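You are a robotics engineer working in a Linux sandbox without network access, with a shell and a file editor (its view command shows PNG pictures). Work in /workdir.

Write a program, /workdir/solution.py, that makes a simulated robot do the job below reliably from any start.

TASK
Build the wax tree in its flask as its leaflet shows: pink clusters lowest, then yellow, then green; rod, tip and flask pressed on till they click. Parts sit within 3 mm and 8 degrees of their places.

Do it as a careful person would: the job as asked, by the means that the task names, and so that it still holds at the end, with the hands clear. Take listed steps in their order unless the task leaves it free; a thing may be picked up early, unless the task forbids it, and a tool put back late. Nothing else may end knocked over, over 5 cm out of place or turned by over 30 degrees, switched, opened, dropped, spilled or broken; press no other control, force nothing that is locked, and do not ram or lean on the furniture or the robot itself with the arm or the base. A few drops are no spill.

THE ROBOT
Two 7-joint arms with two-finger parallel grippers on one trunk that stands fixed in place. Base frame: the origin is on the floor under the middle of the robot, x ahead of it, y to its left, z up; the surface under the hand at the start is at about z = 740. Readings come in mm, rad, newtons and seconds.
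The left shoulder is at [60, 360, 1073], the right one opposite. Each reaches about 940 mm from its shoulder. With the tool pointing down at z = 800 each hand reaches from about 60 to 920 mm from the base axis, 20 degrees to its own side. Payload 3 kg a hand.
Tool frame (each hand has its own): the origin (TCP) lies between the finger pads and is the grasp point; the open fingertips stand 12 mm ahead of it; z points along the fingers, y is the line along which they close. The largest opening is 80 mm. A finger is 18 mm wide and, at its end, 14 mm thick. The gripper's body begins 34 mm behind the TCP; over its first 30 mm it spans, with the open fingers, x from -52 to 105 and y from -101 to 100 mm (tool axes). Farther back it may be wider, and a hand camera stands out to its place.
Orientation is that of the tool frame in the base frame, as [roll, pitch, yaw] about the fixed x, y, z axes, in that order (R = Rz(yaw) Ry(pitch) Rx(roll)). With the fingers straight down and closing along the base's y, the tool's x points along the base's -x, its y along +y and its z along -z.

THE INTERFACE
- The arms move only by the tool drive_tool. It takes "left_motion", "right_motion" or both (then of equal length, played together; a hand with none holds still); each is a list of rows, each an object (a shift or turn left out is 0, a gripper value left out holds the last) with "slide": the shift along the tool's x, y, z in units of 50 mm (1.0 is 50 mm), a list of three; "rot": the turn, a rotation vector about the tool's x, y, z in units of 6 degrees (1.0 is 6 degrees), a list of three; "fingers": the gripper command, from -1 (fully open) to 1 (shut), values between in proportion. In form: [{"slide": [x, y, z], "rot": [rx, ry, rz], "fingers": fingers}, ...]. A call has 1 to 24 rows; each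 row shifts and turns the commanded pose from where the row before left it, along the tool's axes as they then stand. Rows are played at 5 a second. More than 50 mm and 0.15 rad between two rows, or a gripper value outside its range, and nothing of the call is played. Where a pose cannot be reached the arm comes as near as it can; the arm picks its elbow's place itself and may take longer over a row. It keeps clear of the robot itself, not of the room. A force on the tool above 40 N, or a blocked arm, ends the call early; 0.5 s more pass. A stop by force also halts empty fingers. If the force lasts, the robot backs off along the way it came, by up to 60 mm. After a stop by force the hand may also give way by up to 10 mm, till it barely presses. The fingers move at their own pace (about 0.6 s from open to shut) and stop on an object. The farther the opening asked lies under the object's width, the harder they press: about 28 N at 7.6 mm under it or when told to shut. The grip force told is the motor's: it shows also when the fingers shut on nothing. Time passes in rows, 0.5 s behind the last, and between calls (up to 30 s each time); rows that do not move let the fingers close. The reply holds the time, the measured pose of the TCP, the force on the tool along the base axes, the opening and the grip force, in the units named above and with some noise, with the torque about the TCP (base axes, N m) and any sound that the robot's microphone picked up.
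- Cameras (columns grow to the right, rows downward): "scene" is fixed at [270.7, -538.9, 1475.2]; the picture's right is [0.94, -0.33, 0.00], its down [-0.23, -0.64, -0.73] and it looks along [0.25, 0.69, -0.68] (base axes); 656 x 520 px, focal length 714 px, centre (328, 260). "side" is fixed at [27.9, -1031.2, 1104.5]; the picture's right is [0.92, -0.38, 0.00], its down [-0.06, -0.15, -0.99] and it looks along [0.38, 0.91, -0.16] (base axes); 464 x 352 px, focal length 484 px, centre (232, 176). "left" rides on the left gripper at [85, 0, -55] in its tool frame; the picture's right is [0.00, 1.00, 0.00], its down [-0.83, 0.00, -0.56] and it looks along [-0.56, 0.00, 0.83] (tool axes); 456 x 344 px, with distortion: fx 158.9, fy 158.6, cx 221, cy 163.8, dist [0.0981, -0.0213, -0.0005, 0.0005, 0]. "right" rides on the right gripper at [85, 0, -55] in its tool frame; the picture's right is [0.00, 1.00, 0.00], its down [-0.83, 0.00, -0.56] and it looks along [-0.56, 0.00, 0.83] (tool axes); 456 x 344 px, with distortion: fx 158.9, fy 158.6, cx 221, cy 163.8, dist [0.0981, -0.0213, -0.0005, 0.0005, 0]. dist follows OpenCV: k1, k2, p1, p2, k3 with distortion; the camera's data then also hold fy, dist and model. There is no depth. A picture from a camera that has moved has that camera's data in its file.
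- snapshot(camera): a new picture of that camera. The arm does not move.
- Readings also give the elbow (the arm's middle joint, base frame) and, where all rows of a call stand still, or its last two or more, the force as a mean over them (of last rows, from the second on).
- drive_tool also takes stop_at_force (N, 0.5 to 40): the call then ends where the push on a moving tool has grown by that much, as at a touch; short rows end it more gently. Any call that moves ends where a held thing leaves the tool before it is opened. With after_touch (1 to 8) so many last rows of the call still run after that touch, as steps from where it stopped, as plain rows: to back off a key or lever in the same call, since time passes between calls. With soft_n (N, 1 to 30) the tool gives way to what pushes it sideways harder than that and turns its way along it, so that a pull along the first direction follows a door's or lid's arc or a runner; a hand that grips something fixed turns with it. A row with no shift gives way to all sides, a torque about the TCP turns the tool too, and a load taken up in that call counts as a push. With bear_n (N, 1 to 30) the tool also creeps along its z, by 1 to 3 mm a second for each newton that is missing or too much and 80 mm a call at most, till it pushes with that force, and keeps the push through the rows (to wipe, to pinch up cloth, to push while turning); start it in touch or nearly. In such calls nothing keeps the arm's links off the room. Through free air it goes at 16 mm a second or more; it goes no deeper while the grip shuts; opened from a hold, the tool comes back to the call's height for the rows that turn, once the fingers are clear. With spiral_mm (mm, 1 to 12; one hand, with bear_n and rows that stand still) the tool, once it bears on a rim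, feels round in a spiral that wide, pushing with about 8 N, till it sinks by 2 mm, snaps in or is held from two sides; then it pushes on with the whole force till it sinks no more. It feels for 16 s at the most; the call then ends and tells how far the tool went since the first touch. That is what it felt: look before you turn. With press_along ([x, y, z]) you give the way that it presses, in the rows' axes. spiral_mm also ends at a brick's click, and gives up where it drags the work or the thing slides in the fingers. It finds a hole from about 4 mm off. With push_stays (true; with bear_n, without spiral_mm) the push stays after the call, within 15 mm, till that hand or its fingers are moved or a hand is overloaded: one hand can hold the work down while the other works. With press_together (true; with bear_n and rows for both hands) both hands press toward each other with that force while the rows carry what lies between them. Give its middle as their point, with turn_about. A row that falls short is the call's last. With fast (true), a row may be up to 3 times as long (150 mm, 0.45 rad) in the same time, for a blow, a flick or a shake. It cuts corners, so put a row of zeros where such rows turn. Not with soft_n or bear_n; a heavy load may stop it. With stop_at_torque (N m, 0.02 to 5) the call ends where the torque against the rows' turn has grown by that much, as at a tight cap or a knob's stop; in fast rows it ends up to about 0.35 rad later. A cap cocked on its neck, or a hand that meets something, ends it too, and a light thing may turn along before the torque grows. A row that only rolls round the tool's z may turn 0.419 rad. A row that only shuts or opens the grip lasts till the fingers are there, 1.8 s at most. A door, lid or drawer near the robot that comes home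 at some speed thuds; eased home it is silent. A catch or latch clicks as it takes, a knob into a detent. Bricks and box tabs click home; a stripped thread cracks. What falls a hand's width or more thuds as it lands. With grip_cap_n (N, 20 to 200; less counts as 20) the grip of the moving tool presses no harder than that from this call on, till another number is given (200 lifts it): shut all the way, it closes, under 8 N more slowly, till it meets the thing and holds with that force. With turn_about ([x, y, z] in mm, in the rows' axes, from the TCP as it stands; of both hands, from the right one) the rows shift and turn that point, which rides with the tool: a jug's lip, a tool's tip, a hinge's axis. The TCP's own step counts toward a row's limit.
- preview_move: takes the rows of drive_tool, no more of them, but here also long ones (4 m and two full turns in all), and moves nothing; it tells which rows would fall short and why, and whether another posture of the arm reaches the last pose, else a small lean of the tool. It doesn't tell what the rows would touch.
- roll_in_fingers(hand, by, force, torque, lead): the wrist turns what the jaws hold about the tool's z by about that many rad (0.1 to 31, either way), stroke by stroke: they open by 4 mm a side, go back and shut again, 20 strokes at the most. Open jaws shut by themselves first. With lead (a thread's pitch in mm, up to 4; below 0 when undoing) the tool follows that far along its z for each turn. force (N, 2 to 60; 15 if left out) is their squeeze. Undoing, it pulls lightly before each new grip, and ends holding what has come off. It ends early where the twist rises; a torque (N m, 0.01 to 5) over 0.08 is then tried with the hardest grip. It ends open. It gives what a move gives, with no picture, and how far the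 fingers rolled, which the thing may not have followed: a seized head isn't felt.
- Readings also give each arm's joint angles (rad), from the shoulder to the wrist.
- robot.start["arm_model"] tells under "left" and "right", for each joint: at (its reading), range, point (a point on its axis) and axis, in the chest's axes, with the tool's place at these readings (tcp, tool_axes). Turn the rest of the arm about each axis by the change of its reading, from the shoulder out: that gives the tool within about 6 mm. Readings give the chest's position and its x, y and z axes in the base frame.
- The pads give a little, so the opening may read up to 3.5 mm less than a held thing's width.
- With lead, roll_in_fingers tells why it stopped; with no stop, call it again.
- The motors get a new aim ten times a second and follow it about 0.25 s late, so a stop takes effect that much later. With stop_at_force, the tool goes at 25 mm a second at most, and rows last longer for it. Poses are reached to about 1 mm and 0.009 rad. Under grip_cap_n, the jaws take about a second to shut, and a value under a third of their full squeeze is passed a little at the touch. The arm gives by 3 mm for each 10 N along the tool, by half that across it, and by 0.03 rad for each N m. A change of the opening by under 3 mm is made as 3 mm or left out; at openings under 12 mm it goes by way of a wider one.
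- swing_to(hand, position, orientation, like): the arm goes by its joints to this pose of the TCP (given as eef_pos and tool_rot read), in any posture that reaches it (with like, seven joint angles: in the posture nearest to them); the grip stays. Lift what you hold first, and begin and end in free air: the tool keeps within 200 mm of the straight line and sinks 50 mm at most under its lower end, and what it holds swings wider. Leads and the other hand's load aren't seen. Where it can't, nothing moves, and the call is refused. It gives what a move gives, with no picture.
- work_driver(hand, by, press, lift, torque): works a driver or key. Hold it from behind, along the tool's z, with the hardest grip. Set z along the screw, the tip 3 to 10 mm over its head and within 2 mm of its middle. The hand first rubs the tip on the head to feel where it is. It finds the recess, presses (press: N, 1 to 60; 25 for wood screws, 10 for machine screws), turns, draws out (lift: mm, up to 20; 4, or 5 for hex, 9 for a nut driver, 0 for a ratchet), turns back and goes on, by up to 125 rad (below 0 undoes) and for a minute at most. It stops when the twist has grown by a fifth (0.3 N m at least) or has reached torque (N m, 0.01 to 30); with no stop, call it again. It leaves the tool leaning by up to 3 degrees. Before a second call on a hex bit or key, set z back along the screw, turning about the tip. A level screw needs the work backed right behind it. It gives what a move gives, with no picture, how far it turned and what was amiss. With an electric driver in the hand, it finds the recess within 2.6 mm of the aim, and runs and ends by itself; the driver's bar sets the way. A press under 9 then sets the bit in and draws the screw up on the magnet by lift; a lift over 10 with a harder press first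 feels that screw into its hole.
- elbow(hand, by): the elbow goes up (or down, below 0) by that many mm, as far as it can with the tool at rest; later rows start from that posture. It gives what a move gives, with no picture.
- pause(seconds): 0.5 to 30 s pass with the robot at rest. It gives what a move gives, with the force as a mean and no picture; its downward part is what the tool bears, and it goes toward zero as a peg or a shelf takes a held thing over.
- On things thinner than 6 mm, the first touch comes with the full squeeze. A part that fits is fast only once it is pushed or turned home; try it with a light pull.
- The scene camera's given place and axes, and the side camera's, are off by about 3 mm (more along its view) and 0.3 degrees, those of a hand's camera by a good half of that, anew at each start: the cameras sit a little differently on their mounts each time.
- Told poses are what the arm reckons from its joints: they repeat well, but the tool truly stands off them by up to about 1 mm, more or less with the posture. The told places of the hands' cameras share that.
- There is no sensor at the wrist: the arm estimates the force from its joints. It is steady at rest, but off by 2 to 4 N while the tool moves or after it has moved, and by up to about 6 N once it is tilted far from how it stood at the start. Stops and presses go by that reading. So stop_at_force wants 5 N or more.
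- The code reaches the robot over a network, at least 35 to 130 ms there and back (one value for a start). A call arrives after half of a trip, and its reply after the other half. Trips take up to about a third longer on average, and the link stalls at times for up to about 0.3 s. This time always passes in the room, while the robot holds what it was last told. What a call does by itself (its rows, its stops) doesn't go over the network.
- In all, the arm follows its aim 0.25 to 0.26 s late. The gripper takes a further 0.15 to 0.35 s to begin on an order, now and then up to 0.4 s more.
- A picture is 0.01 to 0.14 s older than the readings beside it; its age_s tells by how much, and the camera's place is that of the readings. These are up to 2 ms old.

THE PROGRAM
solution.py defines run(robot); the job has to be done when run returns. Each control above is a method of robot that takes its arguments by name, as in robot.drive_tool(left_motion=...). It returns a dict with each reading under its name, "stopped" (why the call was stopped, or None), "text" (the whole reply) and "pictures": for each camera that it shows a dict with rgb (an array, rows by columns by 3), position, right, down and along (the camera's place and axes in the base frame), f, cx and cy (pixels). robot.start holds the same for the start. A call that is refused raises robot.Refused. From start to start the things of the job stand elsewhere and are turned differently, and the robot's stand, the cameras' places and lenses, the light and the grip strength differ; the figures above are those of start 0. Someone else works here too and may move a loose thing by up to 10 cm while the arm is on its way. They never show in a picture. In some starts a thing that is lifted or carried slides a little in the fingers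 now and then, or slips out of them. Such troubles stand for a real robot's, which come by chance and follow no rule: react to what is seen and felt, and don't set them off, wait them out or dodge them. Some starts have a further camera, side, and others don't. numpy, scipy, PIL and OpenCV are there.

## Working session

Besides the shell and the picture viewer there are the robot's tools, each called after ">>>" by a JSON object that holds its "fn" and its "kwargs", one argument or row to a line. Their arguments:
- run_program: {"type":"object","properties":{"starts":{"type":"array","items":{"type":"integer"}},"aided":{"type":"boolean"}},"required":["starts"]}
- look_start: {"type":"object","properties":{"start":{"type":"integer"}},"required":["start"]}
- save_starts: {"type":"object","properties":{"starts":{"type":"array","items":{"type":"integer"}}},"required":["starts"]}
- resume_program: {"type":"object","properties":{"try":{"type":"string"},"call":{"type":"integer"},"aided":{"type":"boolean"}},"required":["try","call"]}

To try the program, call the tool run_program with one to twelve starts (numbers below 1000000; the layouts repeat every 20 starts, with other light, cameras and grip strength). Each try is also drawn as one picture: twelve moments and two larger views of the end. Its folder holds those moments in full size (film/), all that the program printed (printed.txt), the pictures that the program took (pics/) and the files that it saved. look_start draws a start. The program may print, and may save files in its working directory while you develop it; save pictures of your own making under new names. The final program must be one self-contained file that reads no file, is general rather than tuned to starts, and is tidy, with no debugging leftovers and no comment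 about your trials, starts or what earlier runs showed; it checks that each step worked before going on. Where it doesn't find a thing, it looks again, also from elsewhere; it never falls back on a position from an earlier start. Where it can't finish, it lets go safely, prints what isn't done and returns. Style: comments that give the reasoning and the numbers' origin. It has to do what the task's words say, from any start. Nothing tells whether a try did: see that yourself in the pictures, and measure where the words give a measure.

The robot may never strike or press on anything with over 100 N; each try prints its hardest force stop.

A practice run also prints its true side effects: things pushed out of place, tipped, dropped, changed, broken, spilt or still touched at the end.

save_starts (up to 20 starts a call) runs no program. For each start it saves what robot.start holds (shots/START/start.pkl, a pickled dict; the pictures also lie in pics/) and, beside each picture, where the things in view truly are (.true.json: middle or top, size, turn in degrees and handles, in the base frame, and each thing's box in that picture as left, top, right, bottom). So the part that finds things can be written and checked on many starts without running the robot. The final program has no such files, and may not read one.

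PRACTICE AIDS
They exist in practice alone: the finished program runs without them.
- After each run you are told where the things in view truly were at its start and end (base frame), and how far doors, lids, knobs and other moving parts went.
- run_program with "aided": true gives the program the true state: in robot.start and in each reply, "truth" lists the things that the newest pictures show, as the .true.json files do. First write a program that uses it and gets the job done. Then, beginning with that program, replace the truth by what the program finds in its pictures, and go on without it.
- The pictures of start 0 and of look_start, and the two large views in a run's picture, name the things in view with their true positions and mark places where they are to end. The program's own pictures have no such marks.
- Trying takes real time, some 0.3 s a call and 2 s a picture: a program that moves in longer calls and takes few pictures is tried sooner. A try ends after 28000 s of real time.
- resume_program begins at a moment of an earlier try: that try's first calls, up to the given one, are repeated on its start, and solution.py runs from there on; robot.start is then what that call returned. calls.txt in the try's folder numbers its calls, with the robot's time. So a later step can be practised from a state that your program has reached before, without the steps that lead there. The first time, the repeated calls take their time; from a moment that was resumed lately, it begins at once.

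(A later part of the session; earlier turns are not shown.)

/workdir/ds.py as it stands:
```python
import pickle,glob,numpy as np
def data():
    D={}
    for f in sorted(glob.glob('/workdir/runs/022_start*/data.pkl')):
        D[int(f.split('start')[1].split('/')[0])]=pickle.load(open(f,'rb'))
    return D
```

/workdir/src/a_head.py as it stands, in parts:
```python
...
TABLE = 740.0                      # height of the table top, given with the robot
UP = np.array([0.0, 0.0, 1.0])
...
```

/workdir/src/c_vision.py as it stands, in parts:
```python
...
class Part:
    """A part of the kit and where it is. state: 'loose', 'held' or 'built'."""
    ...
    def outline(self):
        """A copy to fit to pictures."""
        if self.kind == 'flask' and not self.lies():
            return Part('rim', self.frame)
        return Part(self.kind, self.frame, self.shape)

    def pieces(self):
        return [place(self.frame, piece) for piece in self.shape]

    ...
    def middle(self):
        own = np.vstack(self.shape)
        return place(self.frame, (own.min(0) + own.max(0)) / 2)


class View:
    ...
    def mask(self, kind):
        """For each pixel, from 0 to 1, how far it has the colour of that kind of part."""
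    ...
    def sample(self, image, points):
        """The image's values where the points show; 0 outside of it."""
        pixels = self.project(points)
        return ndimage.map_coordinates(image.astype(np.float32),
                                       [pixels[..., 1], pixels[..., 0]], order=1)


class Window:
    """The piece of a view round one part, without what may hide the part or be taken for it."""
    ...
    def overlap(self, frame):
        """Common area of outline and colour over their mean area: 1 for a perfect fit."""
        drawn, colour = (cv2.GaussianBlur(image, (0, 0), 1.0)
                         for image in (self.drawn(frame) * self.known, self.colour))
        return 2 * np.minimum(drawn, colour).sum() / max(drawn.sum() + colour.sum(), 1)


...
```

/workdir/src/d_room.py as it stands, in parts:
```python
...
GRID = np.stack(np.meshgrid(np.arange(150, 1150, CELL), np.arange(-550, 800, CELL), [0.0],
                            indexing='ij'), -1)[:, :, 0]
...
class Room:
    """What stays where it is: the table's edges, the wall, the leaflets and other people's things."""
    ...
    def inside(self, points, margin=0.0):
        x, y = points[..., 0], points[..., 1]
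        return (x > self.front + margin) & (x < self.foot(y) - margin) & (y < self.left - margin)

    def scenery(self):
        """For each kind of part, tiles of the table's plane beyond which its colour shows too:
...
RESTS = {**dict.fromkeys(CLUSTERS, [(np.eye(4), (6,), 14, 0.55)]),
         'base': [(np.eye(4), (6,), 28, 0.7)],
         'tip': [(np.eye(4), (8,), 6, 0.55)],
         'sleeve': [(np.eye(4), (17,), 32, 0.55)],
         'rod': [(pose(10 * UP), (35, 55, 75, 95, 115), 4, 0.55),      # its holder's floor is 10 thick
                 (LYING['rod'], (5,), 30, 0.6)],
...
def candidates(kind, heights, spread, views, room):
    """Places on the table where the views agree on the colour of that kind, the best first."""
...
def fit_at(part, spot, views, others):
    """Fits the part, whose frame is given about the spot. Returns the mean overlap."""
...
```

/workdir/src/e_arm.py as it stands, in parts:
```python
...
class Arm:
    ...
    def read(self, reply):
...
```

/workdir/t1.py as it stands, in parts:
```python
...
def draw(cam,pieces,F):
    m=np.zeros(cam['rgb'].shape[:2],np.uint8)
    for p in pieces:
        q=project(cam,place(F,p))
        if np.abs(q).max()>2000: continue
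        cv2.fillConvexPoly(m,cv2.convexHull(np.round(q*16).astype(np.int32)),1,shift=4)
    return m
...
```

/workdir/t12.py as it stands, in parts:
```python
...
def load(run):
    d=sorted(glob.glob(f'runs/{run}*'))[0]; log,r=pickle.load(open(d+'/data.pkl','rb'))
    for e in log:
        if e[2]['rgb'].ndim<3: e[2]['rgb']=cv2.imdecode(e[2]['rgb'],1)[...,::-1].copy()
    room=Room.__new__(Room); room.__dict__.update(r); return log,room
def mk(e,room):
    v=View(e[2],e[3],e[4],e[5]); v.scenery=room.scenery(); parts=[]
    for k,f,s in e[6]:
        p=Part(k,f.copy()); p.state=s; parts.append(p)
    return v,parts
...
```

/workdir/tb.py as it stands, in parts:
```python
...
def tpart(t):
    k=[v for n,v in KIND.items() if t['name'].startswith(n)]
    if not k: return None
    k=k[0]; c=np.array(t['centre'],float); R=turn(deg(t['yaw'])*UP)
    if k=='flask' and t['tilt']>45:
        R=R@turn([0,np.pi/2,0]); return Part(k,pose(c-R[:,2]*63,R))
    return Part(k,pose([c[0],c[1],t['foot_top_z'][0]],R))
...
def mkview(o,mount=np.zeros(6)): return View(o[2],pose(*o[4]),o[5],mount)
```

```bash
cd /workdir && cat src/h_job.py src/z_dev.py; cat t12.py; cat e3.py; cat ed.py
```

```text
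# ------------------------------------------------------------------------------------------- job
# The leaflet's order, and the height of each part's foot over the table in the finished tree: the
# base's floor is 6 thick, the lowest hub rests 14 up the rod, the tip covers 8 of the rod, and the
# sleeve 12 of the flask.
ORDER = ['base', 'rod'] + ['pink'] * 2 + ['yellow'] * 2 + ['green'] * 4 + ['tip', 'flask', 'sleeve']
SEATS = [0, 6, *(20 + HUB * np.arange(8)), 6 + ROD_LENGTH - 8, 6, 6 + FLASK_LENGTH - 12]
# How far over its seat a part rests when it has missed the mouth, and at most when it has found
# it. The rod's fit grips from the very mouth, so there the two cannot be told apart.
FITS = {'rod': (10, 13), 'tip': (8, 5), 'flask': (9, 4.5), 'sleeve': (12, 4)}
# To pinch a low cluster the hand leans so far that the rod passes its palm.
TWIST_PITCHES = ((0,), (40, 45, 50), (-45, -55))


class Job(Bench):
    """The leaflet's steps. add() takes the next one and check() looks at what it has done."""

    def __init__(self, robot):
        super().__init__(robot)
        self.pressed = set()        # the kinds that have been felt or heard to go home

    def built(self, kind):
        return self.of(kind, 'built')[0]

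    def progress(self):
        return len(self.of(state='built'))

    def stack(self):
        return sorted((part for part in self.of(state='built') if part.kind in CLUSTERS),
                      key=lambda part: part.frame[2, 3])

    def deviations(self):
        """Each cluster's yaw less the quarter turns that it ought to have from the lowest."""
        yaws = np.array([yaw_of(part.frame) - level * np.pi / 2 for level, part in enumerate(self.stack())])
        return yaws[0] + wrap(yaws - yaws[0], np.pi)

    def seat(self):
        """Where the next part's foot belongs."""
        return self.built('base').frame[:3, 3] + SEATS[self.progress()] * UP

    # -- adding a part

    def suits(self, foot):
        """Whether the hand can work at a tree there from all sides, and still take every part."""
        loose = [part for part in self.of(state='loose') if part.kind not in ('base', 'rod')]
        fixed = np.vstack([self.room.things, cylinder(37, 0, 15) + foot,
                           place(pose(foot + 6 * UP), np.vstack(SHAPES['rod']))])
        tops = np.vstack([fixed] + [part.corners() for part in loose])
        for yaw in YAWS[:12:2]:
            upright = twist_tools(foot + 90 * UP, yaw, (0,))
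            leaning = twist_tools(foot + (SEATS[3] + 5) * UP, yaw, np.hstack(TWIST_PITCHES[1:]))
            if not all(any(clearance(self.left, tool, 56, {}, self.room, tops) > 2 for tool in tools)
                       for tools in (upright, leaning)):
                return False
        tops = np.vstack([fixed, cylinder(24, 60, 108) + foot, circle(8, 124) + foot])
        return all(any(grip_gap(arm, grip, self.room, tops) > 3
                       for arm in (self.left, self.right) for grip in grips(part))
                   for part in loose if np.linalg.norm(part.middle() - foot) < 250)

    def set_base(self):
        if not self.of('base'):
            raise Retry('the base is not in view')
        if not self.suits(self.of('base')[0].frame[:3, 3]):
            self.fetch('base')
            self.put_down(self.left, self.suits)
        self.of('base')[0].state = 'built'

    def bring(self, frames):
        """Carries the held part to above the best of these frames, which is returned.
        A last look from there shows whether the part has slid or the tree has been moved."""
        frame = self.setting(self.left, frames, self.of(state='built'))
        if frame is None:
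            raise Retry('the hand has no room at the tree')
        self.travel(self.left, self.left.carrying(frame))
        view, base = self.look(self.left), self.built('base')
        self.check_load(view)
        if self.seen(base, view) > 0.35:
            self.measure(base, [view], 'xy', 3)
        return frame

    def press(self, kind):
        """Lowers a part onto its seat and presses it home; the sleeve only has to rest there.

        The flask's seat is tight and low, so it is felt for in a spiral. The others catch their
        part from 1.7 mm off, but sideways force would drag or tip the light base: where such a
        part has missed, it is lifted and tried on a ring round that place.
        """
        arm, part, (mouth, inside) = self.left, self.fetch(kind), FITS[kind]
        frame = self.bring(turned(self.seat()))

        def missed():
            return part.frame[2, 3] > frame[2, 3] + inside

        arm.clicked = False
        for offset in [0 * UP, *circle(2.3, 0, 6)[[0, 3, 1, 4, 2, 5]]]:
            aim = shifted(frame, offset)
            arm.go(arm.carrying(aim, mouth + 10), within=0.5, stop_at_force=TOUCH)
            if not (arm.slide(arm.carrying(aim, -8), 2, stop_at_force=TOUCH) or arm.clicked):
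                raise Retry(f'the {kind} has met nothing')
            if missed():
                self.check_load(self.look(arm), 5)      # or has it only slid down in the fingers?
            if missed() and kind == 'flask':
                arm.drive([{}] * 3, bear_n=10, spiral_mm=3)
            if not missed() and (kind == 'sleeve' or arm.push_home()):
                break
            arm.go(shifted(arm.tool, mouth * UP), 4)
        else:
            raise Retry(f'the {kind} did not go home')
        self.shift_tree(offset)
        self.pressed.add(kind)
        part.frame = aim
        self.release(arm, 'built')

    def thread(self, kind):
        """Puts a cluster over the rod's end and lets it slide home.

        The palm would not pass the rod anyway, and a cluster that is led down rubs on the rod,
        which shakes those below out of line. Only the first is led as far as the palm allows.
        """
        arm, part, level = self.left, self.fetch(kind), len(self.stack())
        yaws = self.deviations().mean() + level * np.pi / 2 + np.array([0, np.pi]) if level else YAWS
        frame = self.bring(turned(self.built('rod').frame[:3, 3] + (ROD_LENGTH - 10) * UP, yaws))
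        arm.go(arm.carrying(frame, 13), within=0.5, stop_at_force=TOUCH)
        arm.go(arm.carrying(frame), 3, within=1.5, stop_at_force=TOUCH)
        self.check_load(self.look(arm), 5)      # had it missed the rod, that would have pushed it
        if not level:
            arm.go(arm.carrying(frame, -33), 4, within=1.5, stop_at_force=TOUCH)
        part.frame = pose(self.seat(), frame[:3, :3])
        self.release(arm, 'built')

    def add(self):
        kind = ORDER[self.progress()]
        if kind == 'base':
            self.set_base()
        elif kind in CLUSTERS:
            self.thread(kind)
        else:
            self.press(kind)

    # -- checking it

    def view_from(self, tools):
        """A view from the best of these poses near the tree."""
        arm = self.left
        tool = self.best_pose(arm, tools, self.tops())
        if tool is None:
            tool = self.best_pose(arm, [self.hover(arm, tool) for tool in tools], self.tops())
        if tool is None:
            raise Retry('the hand has no room at the tree')
        self.travel(arm, tool)
        arm.jaws(80)
        arm.go(tool, stop_at_force=TOUCH)
        return self.look(arm)

    def side_views(self, height):
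        """Two views at right angles, with the open fingers over the base at that height. They
        are taken along the tree's axes, so the arm errs in them as it does when threading."""
        spot = self.built('base').frame[:3, 3] + height * UP
        axis = self.deviations().mean() if self.stack() else deg(45)
        sides = [[pose(spot, hand_axes(axis + side + half)) for half in (0, np.pi)] for side in (0, np.pi / 2)]
        sides.sort(key=lambda tools: -abs(tools[0][:3, 0] @ self.left.tool[:3, 0]))
        return [self.view_from(tools) for tools in sides]

    def follow_rod(self):
        """Measures the rod's upper end, which is what the parts must meet."""
        rod, views = self.built('rod'), self.side_views(SEATS[1] + ROD_LENGTH - 5)
        bare = SHAPES['rod'][2 + len(self.stack()):]
        rest = Part('rod', rod.frame, SHAPES['rod'][1:2] + bare[:-5])    # red too, so it is masked
        frame = self.measure(Part('rod', rod.frame, bare[-6:]), views, 'xyz', 4, [rest] + self.besides(rod))
        self.shift_tree((frame - rod.frame)[:3, 3])
        rod.frame = frame

    def read_turns(self):
        """Measures the clusters' yaws in a view down the rod. Returns whether the top one is there.

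        The top one may have spun by any angle as it fell; it matches by 0.6 to 0.9, which is 0.3
        more than without it. The others are followed for as long as enough of them shows.
        """
        lens = self.built('rod').frame[:3, 3] + (ROD_LENGTH + 60) * UP
        view = self.view_from([pose(lens, hand_axes(yaw, deg(15))) @ pose([-85, 0, 55]) for yaw in YAWS])
        for depth, part in enumerate(self.stack()[::-1]):
            if depth < {'pink': 3, 'yellow': 8, 'green': 2}[part.kind]:
                reach, play = (8, 0) if depth else (90, 2.5)
                matches, without, shift = match_turns(part, view, self.of(state='built'), play)
                if depth == 0 and matches.max() < max(without + 0.15, 0.45):
                    return False
                view.position = view.position - shift
                angle = deg(np.argmax(matches[90 - reach:90 + reach]) - reach)
                part.frame = spun(part.frame, angle, part.middle())
        return True

    def twist(self, level, angle):
        """Pinches a cluster on the rod and turns it, and with it those that rest on it."""
        arm, stack = self.left, self.stack()
        part, tops = stack[level], self.tops(stack)
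        width, middle = SPANS[part.kind][0], part.frame[:3, 3] + 5 * UP
        for pitches in TWIST_PITCHES:
            tool = self.best_pose(arm, twist_tools(middle, yaw_of(part.frame), pitches), tops, width + 9)
            if tool is not None:
                break
        else:
            return
        self.travel(arm, tool)
        arm.jaws(width + 9)
        arm.go(shifted(tool, 15 * UP), within=0.8, stop_at_force=TOUCH)
        arm.go(tool, 8, within=0.6, stop_at_force=TOUCH)
        if arm.pinch(width):
            arm.slide(spun(arm.tool, angle, middle), stop_at_force=TOUCH)
            for above in stack[level:]:
                above.frame = spun(above.frame, angle, middle)
        arm.jaws(width + 10)
        arm.go(shifted(arm.tool, 30 * UP), 10)

    def align(self, allowed):
        """Turns the lowest cluster that is more than `allowed` degrees out of line with those
        below it, or up to 5 deeper down, where it is less well seen. Returns whether none was."""
        if not self.read_turns():
            self.parts.remove(self.stack()[-1])
            raise Retry('the cluster is not on the rod')
        yaws = self.deviations()
        for level in range(1, len(yaws)):
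            error, depth = yaws[level] - yaws[:level].mean(), len(yaws) - 1 - level
            if abs(error) > deg(max(allowed, min(3 + depth / 2, 5))):
                self.twist(level, -error)
                return False
        return True

    def check_seat(self, part):
        """Measures the base, tip, flask or sleeve. One that isn't home is taken to be set anew."""
        top = part.corners()[:, 2].max() - TABLE
        views = self.side_views(max(top + 25 * (part.kind != 'tip'), ROD_LENGTH))
        try:
            frame = self.measure(part, views, 'xyz', 6)
        except Retry:
            self.parts.remove(part)
            raise
        if part.kind == 'base' or (part.kind in self.pressed and frame[2, 3] < part.frame[2, 3] + 2.5):
            self.shift_tree((frame - part.frame)[:3, 3])
        else:
            print(f'The {part.kind} is not home.')
            part.frame, part.state = frame, 'loose'

    def check(self):
        """Looks at the part that was added last, and learns from it where the tree now stands.
        The tip's click can shake the clusters, and turning one can drag the base. The task allows
        8 degrees, which are drawn on where turning does not help."""
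        kind = ORDER[self.progress() - 1]
        for allowed in (3, 3, 3, 4, 5, 6, 7):
            if kind == 'rod' or kind in CLUSTERS:
                self.follow_rod()
            elif self.of(kind, 'built'):
                self.check_seat(self.built(kind))
            if kind not in (*CLUSTERS, 'tip') or self.align(allowed):
                return
        raise Retry('a cluster stays out of line')

    # -- when a step has failed

    def let_go(self, keep=()):
        """Gets the hands clear, and empty but for these kinds."""
        for arm in (self.left, self.right):
            if arm.load and arm.opening < arm.taken[1] - 2:       # the jaws have run on: it is gone
                self.release(arm, 'loose')
            if arm is self.left and arm.joints[2] > 0.4:           # the elbow is out toward the wall
                arm.read(self.robot.elbow(hand=arm.side, by=60))
            self.rise(arm)
            kinds = [part.kind for part in arm.load if part.kind not in keep]
            if kinds == ['rod']:        # it cannot be stood on the table
                self.put_back(arm)
            elif kinds:
                self.put_down(arm)

    def recover(self):
        """Finds everything anew. If the next part is nowhere on the table, it may have fallen
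        into its place, so it is taken to be there till check() has looked."""
        self.let_go(keep=['rod'])
        self.survey()
        for kind in ORDER[max(self.progress(), 2):self.progress() + 1]:
            if len(self.of(kind)) < KIT[kind]:
                self.parts.append(Part(kind, pose(self.seat())))
                self.parts[-1].state = 'built'


def run(robot):
    job, done, tries, lost = Job(robot), 0, 0, True
    try:
        while done < len(ORDER):
            try:
                if lost:
                    job.recover()
                else:
                    job.add()
                job.check()
                lost, tries = False, 0 if job.progress() > done else tries + 1
                done = job.progress()
            except Retry as trouble:
                print(f'Step {done + 1} ({ORDER[done]}): {trouble}.')
                lost, tries = True, tries + 1
            if tries > 14:
                raise Unfinished(f'the {ORDER[done]} could not be put in its place')
        print('The tree stands in its flask.')
    except Unfinished as trouble:
        print(f'Not done: {", ".join(ORDER[done:])}; {trouble}.')
    try:
        job.let_go()
    except Retry as trouble:
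        print(f'The hands could not be cleared: {trouble}.')


# ======== dev instrumentation
import pickle, time, traceback
np.set_printoptions(precision=1, suppress=True, linewidth=200)
KIND = {'bead': 'pink', 'disc': 'yellow', 'earring': 'green', 'sprue base': 'base', 'sprue rod': 'rod', 'wax tip': 'tip', 'casting': 'flask', 'flask sleeve': 'sleeve'}
G = dict(truth=[], n=0, t=0, log=[], maxtries=None)
def P(*a): print('[%d %.0fs]' % (G['n'], G['t']), *a)
def true_of(part, frame=None):
    m = Part(part.kind, part.frame if frame is None else frame).middle()
    c = [t for t in G['truth'] if any(t['name'].startswith(n) and k == part.kind for n, k in KIND.items())]
    if not c: return ''
    t = min(c, key=lambda t: np.linalg.norm(m - t['centre']))
    f = part.frame if frame is None else frame
    lying = part.kind == 'flask' and abs(f[2, 2]) < .5
    dz = m[2] - t['centre'][2] if lying else f[2, 3] - t['foot_top_z'][0]
    dy = np.degrees(wrap(yaw_of(f) - deg(t['yaw']), np.pi)) if part.kind in CLUSTERS else 0
    return 'err %.1f %.1f %.1f yaw %.1f tilt %s' % (*(m - t['centre'])[:2], dz, dy, t['tilt'])
class Spy:
    def __init__(self, robot): self._r = robot; self.start = robot.start; self.Refused = robot.Refused
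    def __getattr__(self, name):
        def call(**k):
            G['n'] += 1
            r = getattr(self._r, name)(**k)
            if r.get('truth'): G['truth'] = r['truth']
            if 'time' in r: G['t'] = r['time']
            if k.get('spiral_mm'): print('spiral at', G['n'], r['left_eef_pos'], str(r['stopped'])[29:70])
            if r.get('stopped'): P('STOP', name, str(r['stopped']).split(';')[0].replace('the force on the tool ', '')[11:100], r.get('left_eef_pos'), r.get('left_ft_force'), r.get('left_joint angles') if 'blocked' in r['stopped'] else '')
            for line in r['text'].splitlines():
                if line.startswith('heard'): P(line)
            return r
        return call
_look = Bench.look
def look(self, arm):
    v = _look(self, arm)
    for p, hold in arm.load.items():
        c = [t for t in G['truth'] if any(t['name'].startswith(n) and k == p.kind for n, k in KIND.items())]
        if c:
            m = Part(p.kind, p.frame, SHAPES[p.kind]).middle(); t = min(c, key=lambda t: np.linalg.norm(m - t['centre']))
            P('  INHAND', p.kind, (t['centre'] - m) @ arm.tool[:3, :3], 'tilt', t['tilt'], arm.opening, arm.squeeze)
    G['log'].append((G['n'], arm.side, {**v.picture, 'rgb': cv2.imencode('.jpg', v.picture['rgb'][..., ::-1], [cv2.IMWRITE_JPEG_QUALITY, 99, cv2.IMWRITE_JPEG_SAMPLING_FACTOR, cv2.IMWRITE_JPEG_SAMPLING_FACTOR_444])[1]}, arm.tool.copy(), arm.opening, arm.mount.copy(), [(p.kind, p.frame.copy(), p.state) for p in self.parts], G['truth'])); return v
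Bench.look = look
_fit = fit
def fit(part, views, others, free='xyw', reach=6.0):
    G['ov'] = _fit(part, views, others, free, reach); G['fr'] = part.frame; return G['ov']
_measure = Bench.measure
def measure(self, part, views, free, reach=6.0, others=None):
    try: return _measure(self, part, views, free, reach, others)
    finally:
        ov = G['ov'] or -1
        if not G.get('quiet') or ov < .6:
            P('  meas', part.kind, part.state, free, 'ov %.2f' % ov, 'd', (G['fr'] - part.frame)[:3, 3], 'rot', np.degrees(turn_of(G['fr'][:3, :3] @ part.frame[:3, :3].T)), true_of(part, G['fr']))
Bench.measure = measure
_inspect = Bench.inspect
def inspect(self, view):
    G['quiet'] = True
    try: _inspect(self, view)
    finally: G['quiet'] = False
Bench.inspect = inspect
_pick = Bench.take
def pick(self, arm, part, grip):
    P('PICK', arm.side, part.kind, part.middle(), 'cost %.0f w %.1f' % (grip.cost, grip.width), 'z', grip.tool()[:3, 2].round(2).tolist())
    _pick(self, arm, part, grip); P('  holds', arm.opening, arm.squeeze)
Bench.take = pick
_rel = Bench.release
def release(self, arm, state):
    part, = arm.load; P('RELEASE', part.kind, state, 'tcp', arm.tool[:3, 3], 'grip', arm.opening, arm.squeeze); _rel(self, arm, state)
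Bench.release = release
_survey = Bench.survey
def survey(self):
    _survey(self); P('SURVEY', len(self.parts), 'missing', [k for k in KIT if len(self.of(k)) < KIT[k]], 'left', self.room.left, 'ceil', self.ceiling(self.left), self.ceiling(self.right))
Bench.survey = survey
_rt = Job.read_turns
def read_turns(self):
    r = _rt(self); foot = self.built('rod').frame[:2, 3]
    T = sorted((t for t in G['truth'] if 'cluster' in t['name'] and np.linalg.norm(np.array(t['centre'][:2]) - foot) < 6), key=lambda t: t['centre'][2])
    d = self.deviations(); e = [wrap(yaw_of(p.frame) - deg(t['yaw']), np.pi) for p, t in zip(self.stack(), T)]
    P('TURNS', r, np.degrees(d - d[0]).round(), 'err', np.degrees(e).round(), 'match', G.get('m')); return r
Job.read_turns = read_turns
_mt = match_turns
def match_turns(part, view, others, play):
    m, w, s = _mt(part, view, others, play)
    if part.frame[2, 3] >= max(o.frame[2, 3] for o in others if o.kind in CLUSTERS):
        i = m.argmax(); far = np.abs(wrap(np.arange(180) - i, 180)) > 8; G['m'] = '%.2f far %.2f without %.2f shift %s' % (m.max(), m[far].max(), w, s[:2])
    return m, w, s
_tw = Job.twist
def twist(self, level, angle):
    P('TWIST', level, np.degrees(angle).round()); n = G['n']; _tw(self, level, angle)
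    if G['n'] == n: print('no room to twist')
Job.twist = twist
_cl = Bench.check_load
def check_load(self, view, slack=3.0):
    part, = self.left.load; z = part.frame[2, 3]; _cl(self, view, slack)
    if abs(part.frame[2, 3] - z) > .5: print('slid', part.kind, round(z - part.frame[2, 3]), 'at', G['n'])
Bench.check_load = check_load
_ph = Arm.push_home
def push_home(self):
    n = G['n']; r = _ph(self); P('PUSH', r, 'calls', G['n'] - n, self.tool[:3, 3]); return r
Arm.push_home = push_home
def verdict():
    j = G['job']; b = j.of('base')
    if not b or not G['log'][-1][7]: return
    lv = {}
    for e in G['log']:
        base = [t for t in e[7] if t['name'] == 'sprue base']
        for t in e[7]:
            if base and np.linalg.norm(np.subtract(t['centre'], base[0]['centre'])[:2]) < 8 and t['centre'][2] < 880:
                key = round((t['centre'][2] - 765.5) / 11) if 'cluster' in t['name'] else t['name'].split()[-1]
                lv[key] = (t, np.linalg.norm(np.subtract(t['centre'], base[0]['centre'])[:2]))
    if 0 in lv: print('yaws', [round(wrap(lv[k][0]['yaw'] - lv[0][0]['yaw'] - 90 * k, 180)) for k in range(8) if k in lv], 'tilts', [lv[k][0]['tilt'] for k in range(8) if k in lv])
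    print(' '.join('%s z%.0f t%s d%.0f' % (k, lv[k][0]['foot_top_z'][0], lv[k][0]['tilt'], lv[k][1]) for k in ('rod', 'tip', 'flask', 'sleeve') if k in lv))
_run = run
_init = Job.__init__
def init(self, robot): _init(self, robot); G['job'] = self
Job.__init__ = init
def run(robot):
    if 'arm_model' not in robot.start: robot.start.update({k: v for k, v in START.items() if k not in robot.start})
    import io, contextlib
    t0 = time.process_time(); buf = io.StringIO()
    with contextlib.redirect_stdout(buf):
        try: _run(Spy(robot)); verdict()
        except Exception: print(traceback.format_exc())
    open('log.txt', 'w').write(buf.getvalue())
    lines = buf.getvalue().splitlines()
    print('\n'.join(l[:130] for l in (lines[-40:] if G.get('all') else [l for l in lines if not l.startswith('[')][-14:])))
    P('cpu %.0f' % (time.process_time() - t0))
    room = G['job'].room
    pickle.dump((G['log'], room and room.__dict__), open('data.pkl', 'wb'))
# single-view fits started from the truth, errors in tool axes
import sys
exec(open('tb.py').read())
KIND={'bead':'pink','disc':'yellow','earring':'green'}
def load(run):
    d=sorted(glob.glob(f'runs/{run}*'))[0]; log,r=pickle.load(open(d+'/data.pkl','rb'))
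    for e in log:
        if e[2]['rgb'].ndim<3: e[2]['rgb']=cv2.imdecode(e[2]['rgb'],1)[...,::-1].copy()
    room=Room.__new__(Room); room.__dict__.update(r); return log,room
def mk(e,room):
    v=View(e[2],e[3],e[4],e[5]); v.scenery=room.scenery(); parts=[]
    for k,f,s in e[6]:
        p=Part(k,f.copy()); p.state=s; parts.append(p)
    return v,parts
def truth(e,p):
    c=[t for t in e[7] if KIND.get(t['name'].split()[0])==p.kind]
    if not c: return None
    t=min(c,key=lambda t:np.linalg.norm(p.middle()-t['centre']))
    return t if np.linalg.norm(p.middle()-t['centre'])<6 else None
if __name__=='__main__':
  for run in sys.argv[1:]:
    log,room=load(run); res={}
    print(run,'mount',log[-1][5][:3].round(2),np.degrees(log[-1][5][3:]).round(2))
    for e in log:
        if e[3][2,2]>-0.999 or not e[5].any(): continue
        for i,(k,f,s) in enumerate(e[6]):
            if k not in CLUSTERS or s=='built' or np.linalg.norm((f-e[3])[:2,3])>6: continue
            v,parts=mk(e,room); p=parts[i]; t=truth(e,p)
            if t is None or t['tilt']>1: continue
            h=e[3][2,3]-740
            tag=('air' if h>50 else 'grip') if s=='held' else ('high' if h>80 else 'low')
            prior=(p.frame[:2,3]-t['centre'][:2])@e[3][:2,:2]; pz=p.frame[2,3]-t['foot_top_z'][0]
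            p.frame=pose([*t['centre'][:2],t['foot_top_z'][0]],turn(deg(t['yaw'])*UP)); f0=p.frame.copy()
            if fit(p,[v],parts,'xyw',3) is None: continue
            d=(p.frame-f0)[:2,3]
            res.setdefault(tag,[]).append([*(d@e[3][:2,:2]),*d,np.degrees(wrap(yaw_of(p.frame)-yaw_of(f0))),*prior,pz])
    for tag in ('high','low','grip','air'):
        a=np.array(res[tag]); print('  %-5s n %2d toolx,tooly,wx,wy,yaw,priorx,priory,priorz'%(tag,len(a)),np.median(a,0).round(1),'sd',a.std(0).round(1))

def _run(robot):
    job = Job(robot); job.survey(); print([k for k in KIT if len(job.of(k)) < KIT[k]])
def verdict(): pass
def sub(f,a,b):
    f='/workdir/src/'+f; s=open(f).read(); assert s.count(a)==1,(f,a,s.count(a)); open(f,'w').write(s.replace(a,b))
def between(f,a,b,new):
    """replace from the start of a up to (not including) b"""
    f='/workdir/src/'+f; s=open(f).read(); assert s.count(a)==1,(f,a,s.count(a)); i=s.index(a); j=s.index(b,i) if b else len(s); open(f,'w').write(s[:i]+new+s[j:])
```

```bash
cd /workdir && cat tb.py; cat > t20.py <<'E'
exec(open('t12.py').read().split("if __name__")[0])
log,room=load('043_start72')
print(len(log), room.left, room.front, room.foot)
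T=[t for e in log for t in e[7] if 'casting' in t['name']]
print(T[0])
views=[mk(e,room)[0] for e in log[:9]]
parts=mk(log[8],room)[1]
rest,heights,spread,least=RESTS['flask'][0]
c=candidates('flask',heights,spread,views,room); print(c)
for spot in list(c[:4])+[np.array([*T[0]['centre'][:2],740])]:
    probe=Part('flask',rest).outline()
    ov=fit_at(probe,spot,views,parts)
    print(spot,ov,probe.middle(),room.inside(probe.middle(),5),[(round(w.seen,2),round(w.overlap(probe.frame),2)) for w in [Window(v,probe,parts,12) for v in views]])
ims=[]
for v in views[1:5]:
    im=v.picture['rgb'].copy(); m=(v.mask('flask')*255).astype(np.uint8); m=np.dstack([m]*3)
    d=v.draw(v.scenery['flask'])>0; m[d,0]=m[d,0]//2+100
    cs,_=cv2.findContours((v.draw(probe.pieces())>.5).astype(np.uint8),0,1); cv2.drawContours(m,cs,-1,(0,255,0),1)
    ims.append(np.vstack([im,m]))
cv2.imwrite('dbg72.png',np.hstack(ims)[...,::-1])
E
python3 t20.py
```

```text
import glob,time
for f in sorted(glob.glob('/workdir/src/[a-y]_*.py')): exec(compile(open(f).read(),f,'exec'))
from ds import *
np.set_printoptions(precision=2,suppress=True,linewidth=170)
KIND={'bead':'pink','disc':'yellow','earring':'green','sprue base':'base','sprue rod':'rod','wax tip':'tip','casting':'flask','flask sleeve':'sleeve'}
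def tpart(t):
    k=[v for n,v in KIND.items() if t['name'].startswith(n)]
    if not k: return None
    k=k[0]; c=np.array(t['centre'],float); R=turn(deg(t['yaw'])*UP)
    if k=='flask' and t['tilt']>45:
        R=R@turn([0,np.pi/2,0]); return Part(k,pose(c-R[:,2]*63,R))
    return Part(k,pose([c[0],c[1],t['foot_top_z'][0]],R))
def tparts(T): return [p for p in map(tpart,T) if p]
def mkview(o,mount=np.zeros(6)): return View(o[2],pose(*o[4]),o[5],mount)
27 530.0 335.0  
0.04167 x + 724.9
{'name': 'casting flask', 'centre': [722.0, -69.0, 770.0], 'size': [60.0, 60.0, 126.0], 'yaw': -126.0, 'tilt': 90, 'foot_top_z': [740.0, 800.0]}
[[ 505. -245.  740.]
 [ 615.  105.  740.]
 [ 690. -105.  740.]
 [ 730.  385.  740.]
 [ 725.  265.  740.]
 [ 615.  515.  740.]
 [ 720.  185.  740.]
 [ 385.  515.  740.]
 [ 715.   85.  740.]
 [ 350.  385.  740.]
 [ 655. -245.  740.]
 [ 435.  -75.  740.]
 [ 525.   35.  740.]]
[ 505. -245.  740.] 0.75362223 [ 504.18 -255.4   770.  ] True [(np.float64(0.0), np.float32(0.0)), (np.float64(1.0), np.float32(0.79)), (np.float64(0.87), np.float32(0.75)), (np.float64(1.0), np.float32(0.72)), (np.float64(0.33), np.float32(0.72)), (np.float64(0.0), np.float32(0.0)), (np.float64(0.0), np.float32(0.0)), (np.float64(0.47), np.float32(0.6)), (np.float64(0.19), np.float32(0.69))]
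[615. 105. 740.] 0 [630.54  68.18 770.  ] True [(np.float64(0.19), np.float32(0.29)), (np.float64(0.36), np.float32(0.27)), (np.float64(0.2), np.float32(0.21)), (np.float64(0.34), np.float32(0.16)), (np.float64(0.36), np.float32(0.3)), (np.float64(0.41), np.float32(0.26)), (np.float64(0.14), np.float32(0.07)), (np.float64(0.21), np.float32(0.22)), (np.float64(0.42), np.float32(0.16))]
[ 690. -105.  740.] 0 [ 716.63 -135.93  770.  ] False [(np.float64(0.11), np.float32(0.66)), (np.float64(0.0), np.float32(0.0)), (np.float64(0.09), np.float32(0.75)), (np.float64(0.2), np.float32(0.76)), (np.float64(0.2), np.float32(0.82)), (np.float64(0.08), np.float32(0.77)), (np.float64(0.0), np.float32(0.0)), (np.float64(0.0), np.float32(0.0)), (np.float64(0.08), np.float32(0.39))]
[730. 385. 740.] 0 [730. 385. 770.] True [(np.float64(0.12), np.float32(0.0)), (np.float64(0.0), np.float32(0.0)), (np.float64(0.12), np.float32(0.0)), (np.float64(0.18), np.float32(0.0)), (np.float64(0.28), np.float32(0.0)), (np.float64(0.27), np.float32(0.0)), (np.float64(0.05), np.float32(0.0)), (np.float64(0.08), np.float32(0.0)), (np.float64(0.0), np.float32(0.0))]
[722. -69. 740.] 0 [722. -69. 770.] False [(np.float64(0.12), np.float32(0.66)), (np.float64(0.0), np.float32(0.05)), (np.float64(0.14), np.float32(0.78)), (np.float64(0.24), np.float32(0.88)), (np.float64(0.26), np.float32(0.84)), (np.float64(0.1), np.float32(0.72)), (np.float64(0.0), np.float32(0.0)), (np.float64(0.0), np.float32(0.0)), (np.float64(0.07), np.float32(0.51))]
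```

View /workdir/dbg72.png

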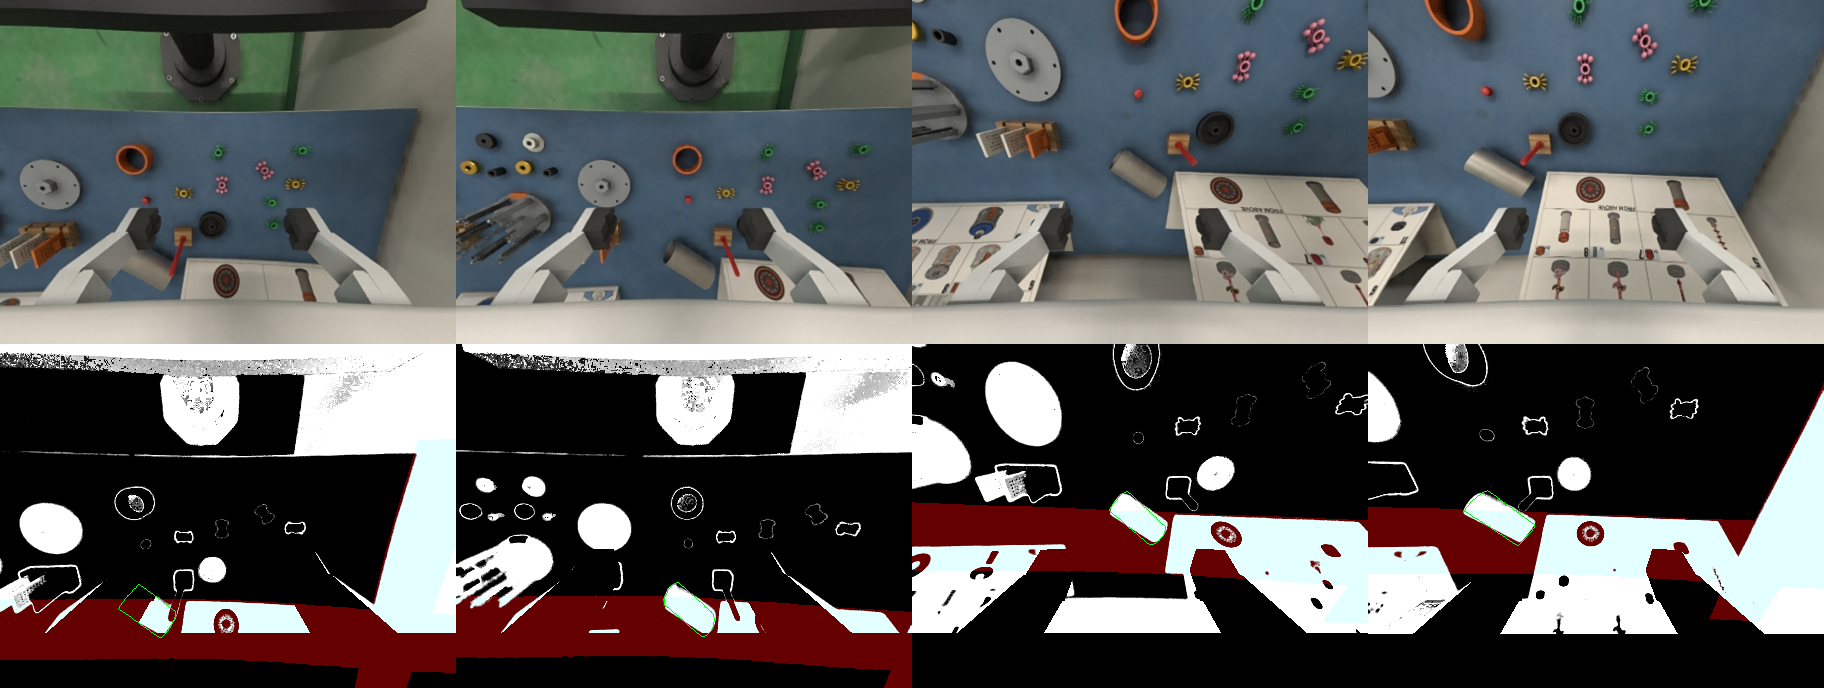

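```bash
cd /workdir && cat ds.py; cat t15.py; ls shots | head -30; python3 - <<'E'
import json,glob
f=sorted(glob.glob('shots/12/pics/*scene*.true.json'))[0]
for t in json.load(open(f)) if isinstance(json.load(open(f)),list) else json.load(open(f))['things']:
    if 'cluster' not in t['name']: print({k:v for k,v in t.items() if k in('name','centre','size','yaw','tilt','top')})
E
```

```text
import pickle,glob,numpy as np
def data():
    D={}
    for f in sorted(glob.glob('/workdir/runs/022_start*/data.pkl')):
        D[int(f.split('start')[1].split('/')[0])]=pickle.load(open(f,'rb'))
    return D
# flask stand-up plan over the layouts (tree built at the base)
from t8 import *
from multiprocessing import Pool
L=pickle.load(open('layouts.pkl','rb'))
def one(n):
    t0=time.time(); r,room=mkroom(n,L[n]); J=Job(r); J.room=room; J.left.wall=room.walls[0,3]; J.parts=tparts(L[n])
    base=J.of('base')[0]; out='%d '%n
    if not J.suits(base.frame[:3,3]):
        J.left.tool=base.frame.copy(); base.state='held'
        spot=next(s for s in J.free_spots() if J.suits(s)); base.frame=pose(spot); out+='base->%s '%spot[:2]
    rod=J.of('rod')[0]; keep=rod.frame; base.state='built'
    rod.frame=pose(base.frame[:3,3]+[0,-90,0])@LYING['rod']; g=next(grips(rod)); J.left.load={rod:g.hold}; rod.state='held'; J.left.opening=10
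    fr=[f for f in turned(J.seat()) if J.setting(J.left,[f],[base]) is not None]; out+='level-hand %d '%len(fr); J.left.load={}; rod.state='loose'
    for i,p in enumerate(J.parts):
        if p.kind not in('flask','sleeve'): p.state='built'; p.frame=pose(base.frame[:3,3]+UP*dict(base=0,rod=6,tip=109).get(p.kind,60))
    fl=J.of('flask')[0]
    for k in range(3):
        ch=J.choose([fl])
        if ch is None: out+='NONE blocker %s'%(J.blocker([fl]) and J.blocker([fl])[1].kind); break
        arm,_,g=ch; out+='%s%.0f '%(arm.side[0],g.cost)
        if g.arc():
            fl.frame=pose([*(g.arc()[-1]@g.hold)[:2,3],740]); c=J.choose([fl]); out+='stood %s'%(c and '%s%.0f'%(c[0].side[0],c[2].cost)); break
        arm.tool=g.tool(); arm.load={fl:g.hold}; fl.state='held'; arm.opening=60; tops=J.tops()
        rest=LYING['flask'] if abs(g.hold[2,2])<.3 else np.eye(4)
        handy=lambda frame: any(grip_gap(J.left,q,room,tops)>6 for q in grips(Part('flask',frame)) if q.good and q.cost<12)
        for i,spot in enumerate(J.free_spots()):
            f=J.setting(arm,[f@rest for f in turned(spot)],allowed=handy)
            if f is not None: break
        out+='lay@%d %s '%(i,spot[:2]); fl.frame=f; fl.state='loose'; arm.load={}
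    return out+' %.0fs'%(time.time()-t0)
if __name__=='__main__':
    for o in Pool(2).map(one,range(20)): print(o)
0
1
10
11
12
13
14
15
16
17
18
19
2
3
4
5
6
7
8
9
{'name': 'sprue base', 'centre': [624.0, 96.0, 748.0], 'size': [73.0, 73.0, 16.0], 'yaw': -173.0, 'tilt': 0}
{'name': 'flask sleeve', 'centre': [441.0, -78.0, 757.0], 'size': [65.0, 65.0, 34.0], 'yaw': -95.0, 'tilt': 0}
{'name': 'sprue rod', 'centre': [655.0, 20.0, 805.0], 'size': [17.0, 17.0, 111.0], 'yaw': -90.0, 'tilt': 0}
{'name': 'wax tip', 'centre': [552.0, -72.0, 747.0], 'size': [17.0, 17.0, 15.0], 'yaw': 170.0, 'tilt': 0}
{'name': 'casting flask', 'centre': [722.0, -69.0, 770.0], 'size': [60.0, 60.0, 126.0], 'yaw': -126.0, 'tilt': 90}
{'name': 'hatch panel', 'centre': [640.0, -263.0, 786.0], 'size': [42.0, 12.0, 80.0], 'yaw': 180.0, 'tilt': 2}
{'name': 'barrel panel', 'centre': [640.0, -305.0, 786.0], 'size': [42.0, 5.0, 80.0], 'yaw': 0.0, 'tilt': 0}
{'name': 'end plate', 'centre': [508.0, -280.0, 753.0], 'size': [124.0, 124.0, 26.0], 'yaw': -90.0, 'tilt': 0}
```

```bash
cd /workdir && cat t8.py | head -40; cat > t21.py <<'E'
exec(open('tb.py').read())
D=data()
L=pickle.load(open('layouts.pkl','rb'))
ims=[]
for n in sorted(D):
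    d=D[n]
    print(n,type(d),len(d))
    break
for n in range(20):
    print(n,[(t['name'],t['centre'],t['size'],t['yaw']) for t in L[n] if 'leaf' in t['name'] or 'card' in t['name']], [(t['name'][:7],t['centre'][:2]) for t in L[n] if tpart(t) and t['centre'][0]>660])
E
python3 t21.py; ls runs | grep -c . ; ls runs/*/data.pkl
```

```text
exec(open('tb.py').read())
class R: pass
RM=pickle.load(open('rooms.pkl','rb'))
def mkroom(n,T):
    s=pickle.load(open(f'shots/{n}/start.pkl','rb')); r=R(); r.start=s
    rod=[p for p in tparts(T) if p.kind=='rod'][0].middle()
    room=Room.__new__(Room); room.front=rod[0]-318; room.left=rod[1]+512; room.foot=np.poly1d([0,rod[0]+(130 if n==7 else 146)])
    face=np.array([-1,0,1/np.tan(LEAFLET_SLOPE)])
    room.walls=np.array([[0,-1,0,room.left+15],np.append(face,room.foot[0]-face[2]*TABLE)/np.linalg.norm(face)])
    g=lambda x0,x1,y0,y1,z:[(rod[0]+x,rod[1]+y,z) for x in np.arange(x0,x1+1,5) for y in np.arange(y0,y1+1,5)]
    room.things=np.array(g(-25,25,-25,25,765)+g(-50,25,-390,-262,835)+g(-210,-85,-365,-235,775),float)
    if n in RM: room.__dict__.update(RM[n])
    return r,room
if __name__=='__main__':
  L=pickle.load(open('layouts.pkl','rb'))
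  for n in range(20):
    t0=time.time(); r,room=mkroom(n,L[n]); arms=[Arm(r,'left'),Arm(r,'right')]; P=tparts(L[n]); out=''; arms[0].wall=room.walls[0,3]
    base=[p for p in P if p.kind=='base'][0]
    for k in ['rod','pink','pink','yellow','yellow']+['green']*4+['tip','flask','sleeve']:
        best=None
        opts=[(g.cost+40*i,(arm,p,g)) for i,arm in enumerate(arms) for p in P if p.kind==k and p.state=='loose' for g in grips(p)]
        tops={p:np.vstack([room.things]+[q.corners() for q in P if q is not p]) for p in P}
        gap=lambda o:clearance(o[0],o[2].tool(),o[2].opening,{},room,tops[o[1]])
        b=cheapest(opts,lambda *o:gap(o))
        p=b[1] if b else [p for p in P if p.kind==k and p.state=='loose'][0]
        out+=' %s:%s'%(k[0]+k[-1],'NONE' if b is None else '%s%.0f/%.0f'%('R'*(b[0].side=='right'),b[2].cost,min(99,gap(b))))
        if b is None:
            print('   ',k,p.middle(),np.degrees(yaw_of(p.frame)).round(),sorted([(round(gap(o),1),o[0].side[0],round(c)) for c,o in opts if gap(o)>-1e9],reverse=True)[:5],'unblock by',[q.kind for q in P if q is not p and any(clearance(o[0],o[2].tool(),o[2].opening,{},room,np.vstack([room.things]+[x.corners() for x in P if x is not p and x is not q and not(q.state==x.state=='built')]))>0 for c,o in opts) and (q.state=='loose' or q.kind=='rod')])
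        p.state='built'; p.frame=pose(base.frame[:3,3]+UP*dict(rod=6,tip=109,flask=6,sleeve=120).get(k,60))
    print(n,out,round(time.time()-t0,1))
100 <class 'list'> 18
0 [('wax tree leaflet', [804.0, 186.0, 873.0], [420.0, 193.0, 265.0], -91.0)] []
1 [] [('sprue b', [734.0, 231.0]), ('bead cl', [745.0, 124.0]), ('disc cl', [851.0, 326.0]), ('sprue r', [755.0, 20.0]), ('casting', [795.0, -117.0])]
2 [] []
3 [] []
4 [] [('sprue b', [723.0, 251.0])]
5 [] [('earring', [666.0, 175.0])]
6 [] [('bead cl', [799.0, 232.0]), ('earring', [828.0, 171.0]), ('earring', [721.0, 381.0]), ('sprue r', [755.0, 20.0]), ('wax tip', [743.0, 201.0]), ('casting', [790.0, -120.0])]
7 [] [('disc cl', [699.0, 73.0]), ('earring', [696.0, 194.0])]
8 [] []
9 [('wax tree leaflet', [800.0, 147.0, 873.0], [420.0, 193.0, 265.0], -89.0)] []
10 [] [('casting', [688.0, -104.0])]
11 [] []
12 [] [('casting', [722.0, -69.0])]
13 [] [('sprue b', [742.0, 117.0]), ('bead cl', [859.0, 31.0]), ('disc cl', [836.0, 108.0]), ('earring', [762.0, 297.0]), ('earring', [680.0, 288.0]), ('earring', [850.0, 177.0]), ('sprue r', [755.0, 20.0])]
14 [] [('earring', [710.0, 260.0]), ('casting', [739.0, 110.0])]
15 [] [('earring', [727.0, 43.0]), ('casting', [719.0, 249.0])]
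16 [] [('bead cl', [754.0, 185.0]), ('bead cl', [693.0, 352.0]), ('casting', [740.0, -134.0])]
17 [] []
18 [] []
19 [] [('bead cl', [764.0, 363.0]), ('disc cl', [774.0, 120.0]), ('sprue r', [755.0, 20.0]), ('casting', [782.0, -113.0])]
78
runs/022_start100/data.pkl
runs/022_start101/data.pkl
runs/022_start105/data.pkl
runs/022_start107/data.pkl
runs/022_start109/data.pkl
runs/022_start111/data.pkl
runs/022_start113/data.pkl
runs/022_start114/data.pkl
runs/022_start116/data.pkl
runs/022_start119/data.pkl
runs/024_start131/data.pkl
runs/025_start2/data.pkl
runs/026_start2/data.pkl
runs/027_start2/data.pkl
runs/028_start2/data.pkl
runs/030_start3/data.pkl
runs/031_start3/data.pkl
runs/034_start3/data.pkl
runs/035_start3/data.pkl
runs/037_start2/data.pkl
runs/043_start72/data.pkl
runs/043_start96/data.pkl
```

```bash
cd /workdir && cat > t21.py <<'E'
exec(open('t12.py').read().split("if __name__")[0])
D=data()
ims=[]
def fm(views,tag):
    ground=GRID+TABLE*UP
    free=np.max([v.sample(v.mask('table'),ground) for v in views],0)>.5
    room=Room(views)
    im=np.dstack([free*255]*3).astype(np.uint8); im[room.inside(GRID),2]=128
    im=np.ascontiguousarray(im[::-1,::-1]); cv2.putText(im,str(tag),(5,15),0,.5,(0,0,255)); ims.append(im)
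for n in sorted(D):
    if n==100: print([o[4][0] for o in D[n]])
    fm([mkview(o) for o in D[n] if o[1]=='left'][:6],n)
for r in ('043_start72','043_start96'):
    log,room=load(r); fm([mk(e,room)[0] for e in log[:6]],r)
im=np.vstack([np.hstack(ims[i:i+4]) for i in range(0,12,4)])
cv2.imwrite('free1.png',cv2.resize(im,None,fx=1.5,fy=1.5,interpolation=0))
E
python3 t21.py
```

```text
[array([ 439.6,  400.6, 1044.6]), array([ 439.8,  149.6, 1044.8]), array([ 439.9, -100.9, 1044.3]), array([ 730.2, -100.5, 1044.4]), array([ 730.6,  150. , 1044.6]), array([ 730.3,  380.5, 1045. ]), array([409.9, 202.4, 890.2]), array([410. , 202.4, 889.8]), array([409.8, 202.2, 889.8]), array([409.8, 202.2, 889.9]), array([367. , 121.2, 778.4]), array([551.9, 324.9, 778.4]), array([400.1,  50.3, 778.5]), array([491.2, 105.2, 899.8]), array([594.1, 118.2, 899.1]), array([638.7, 202.3, 899.9]), array([ 533.2, -125.8,  900. ]), array([554.6,  20.4, 899.9])]
```

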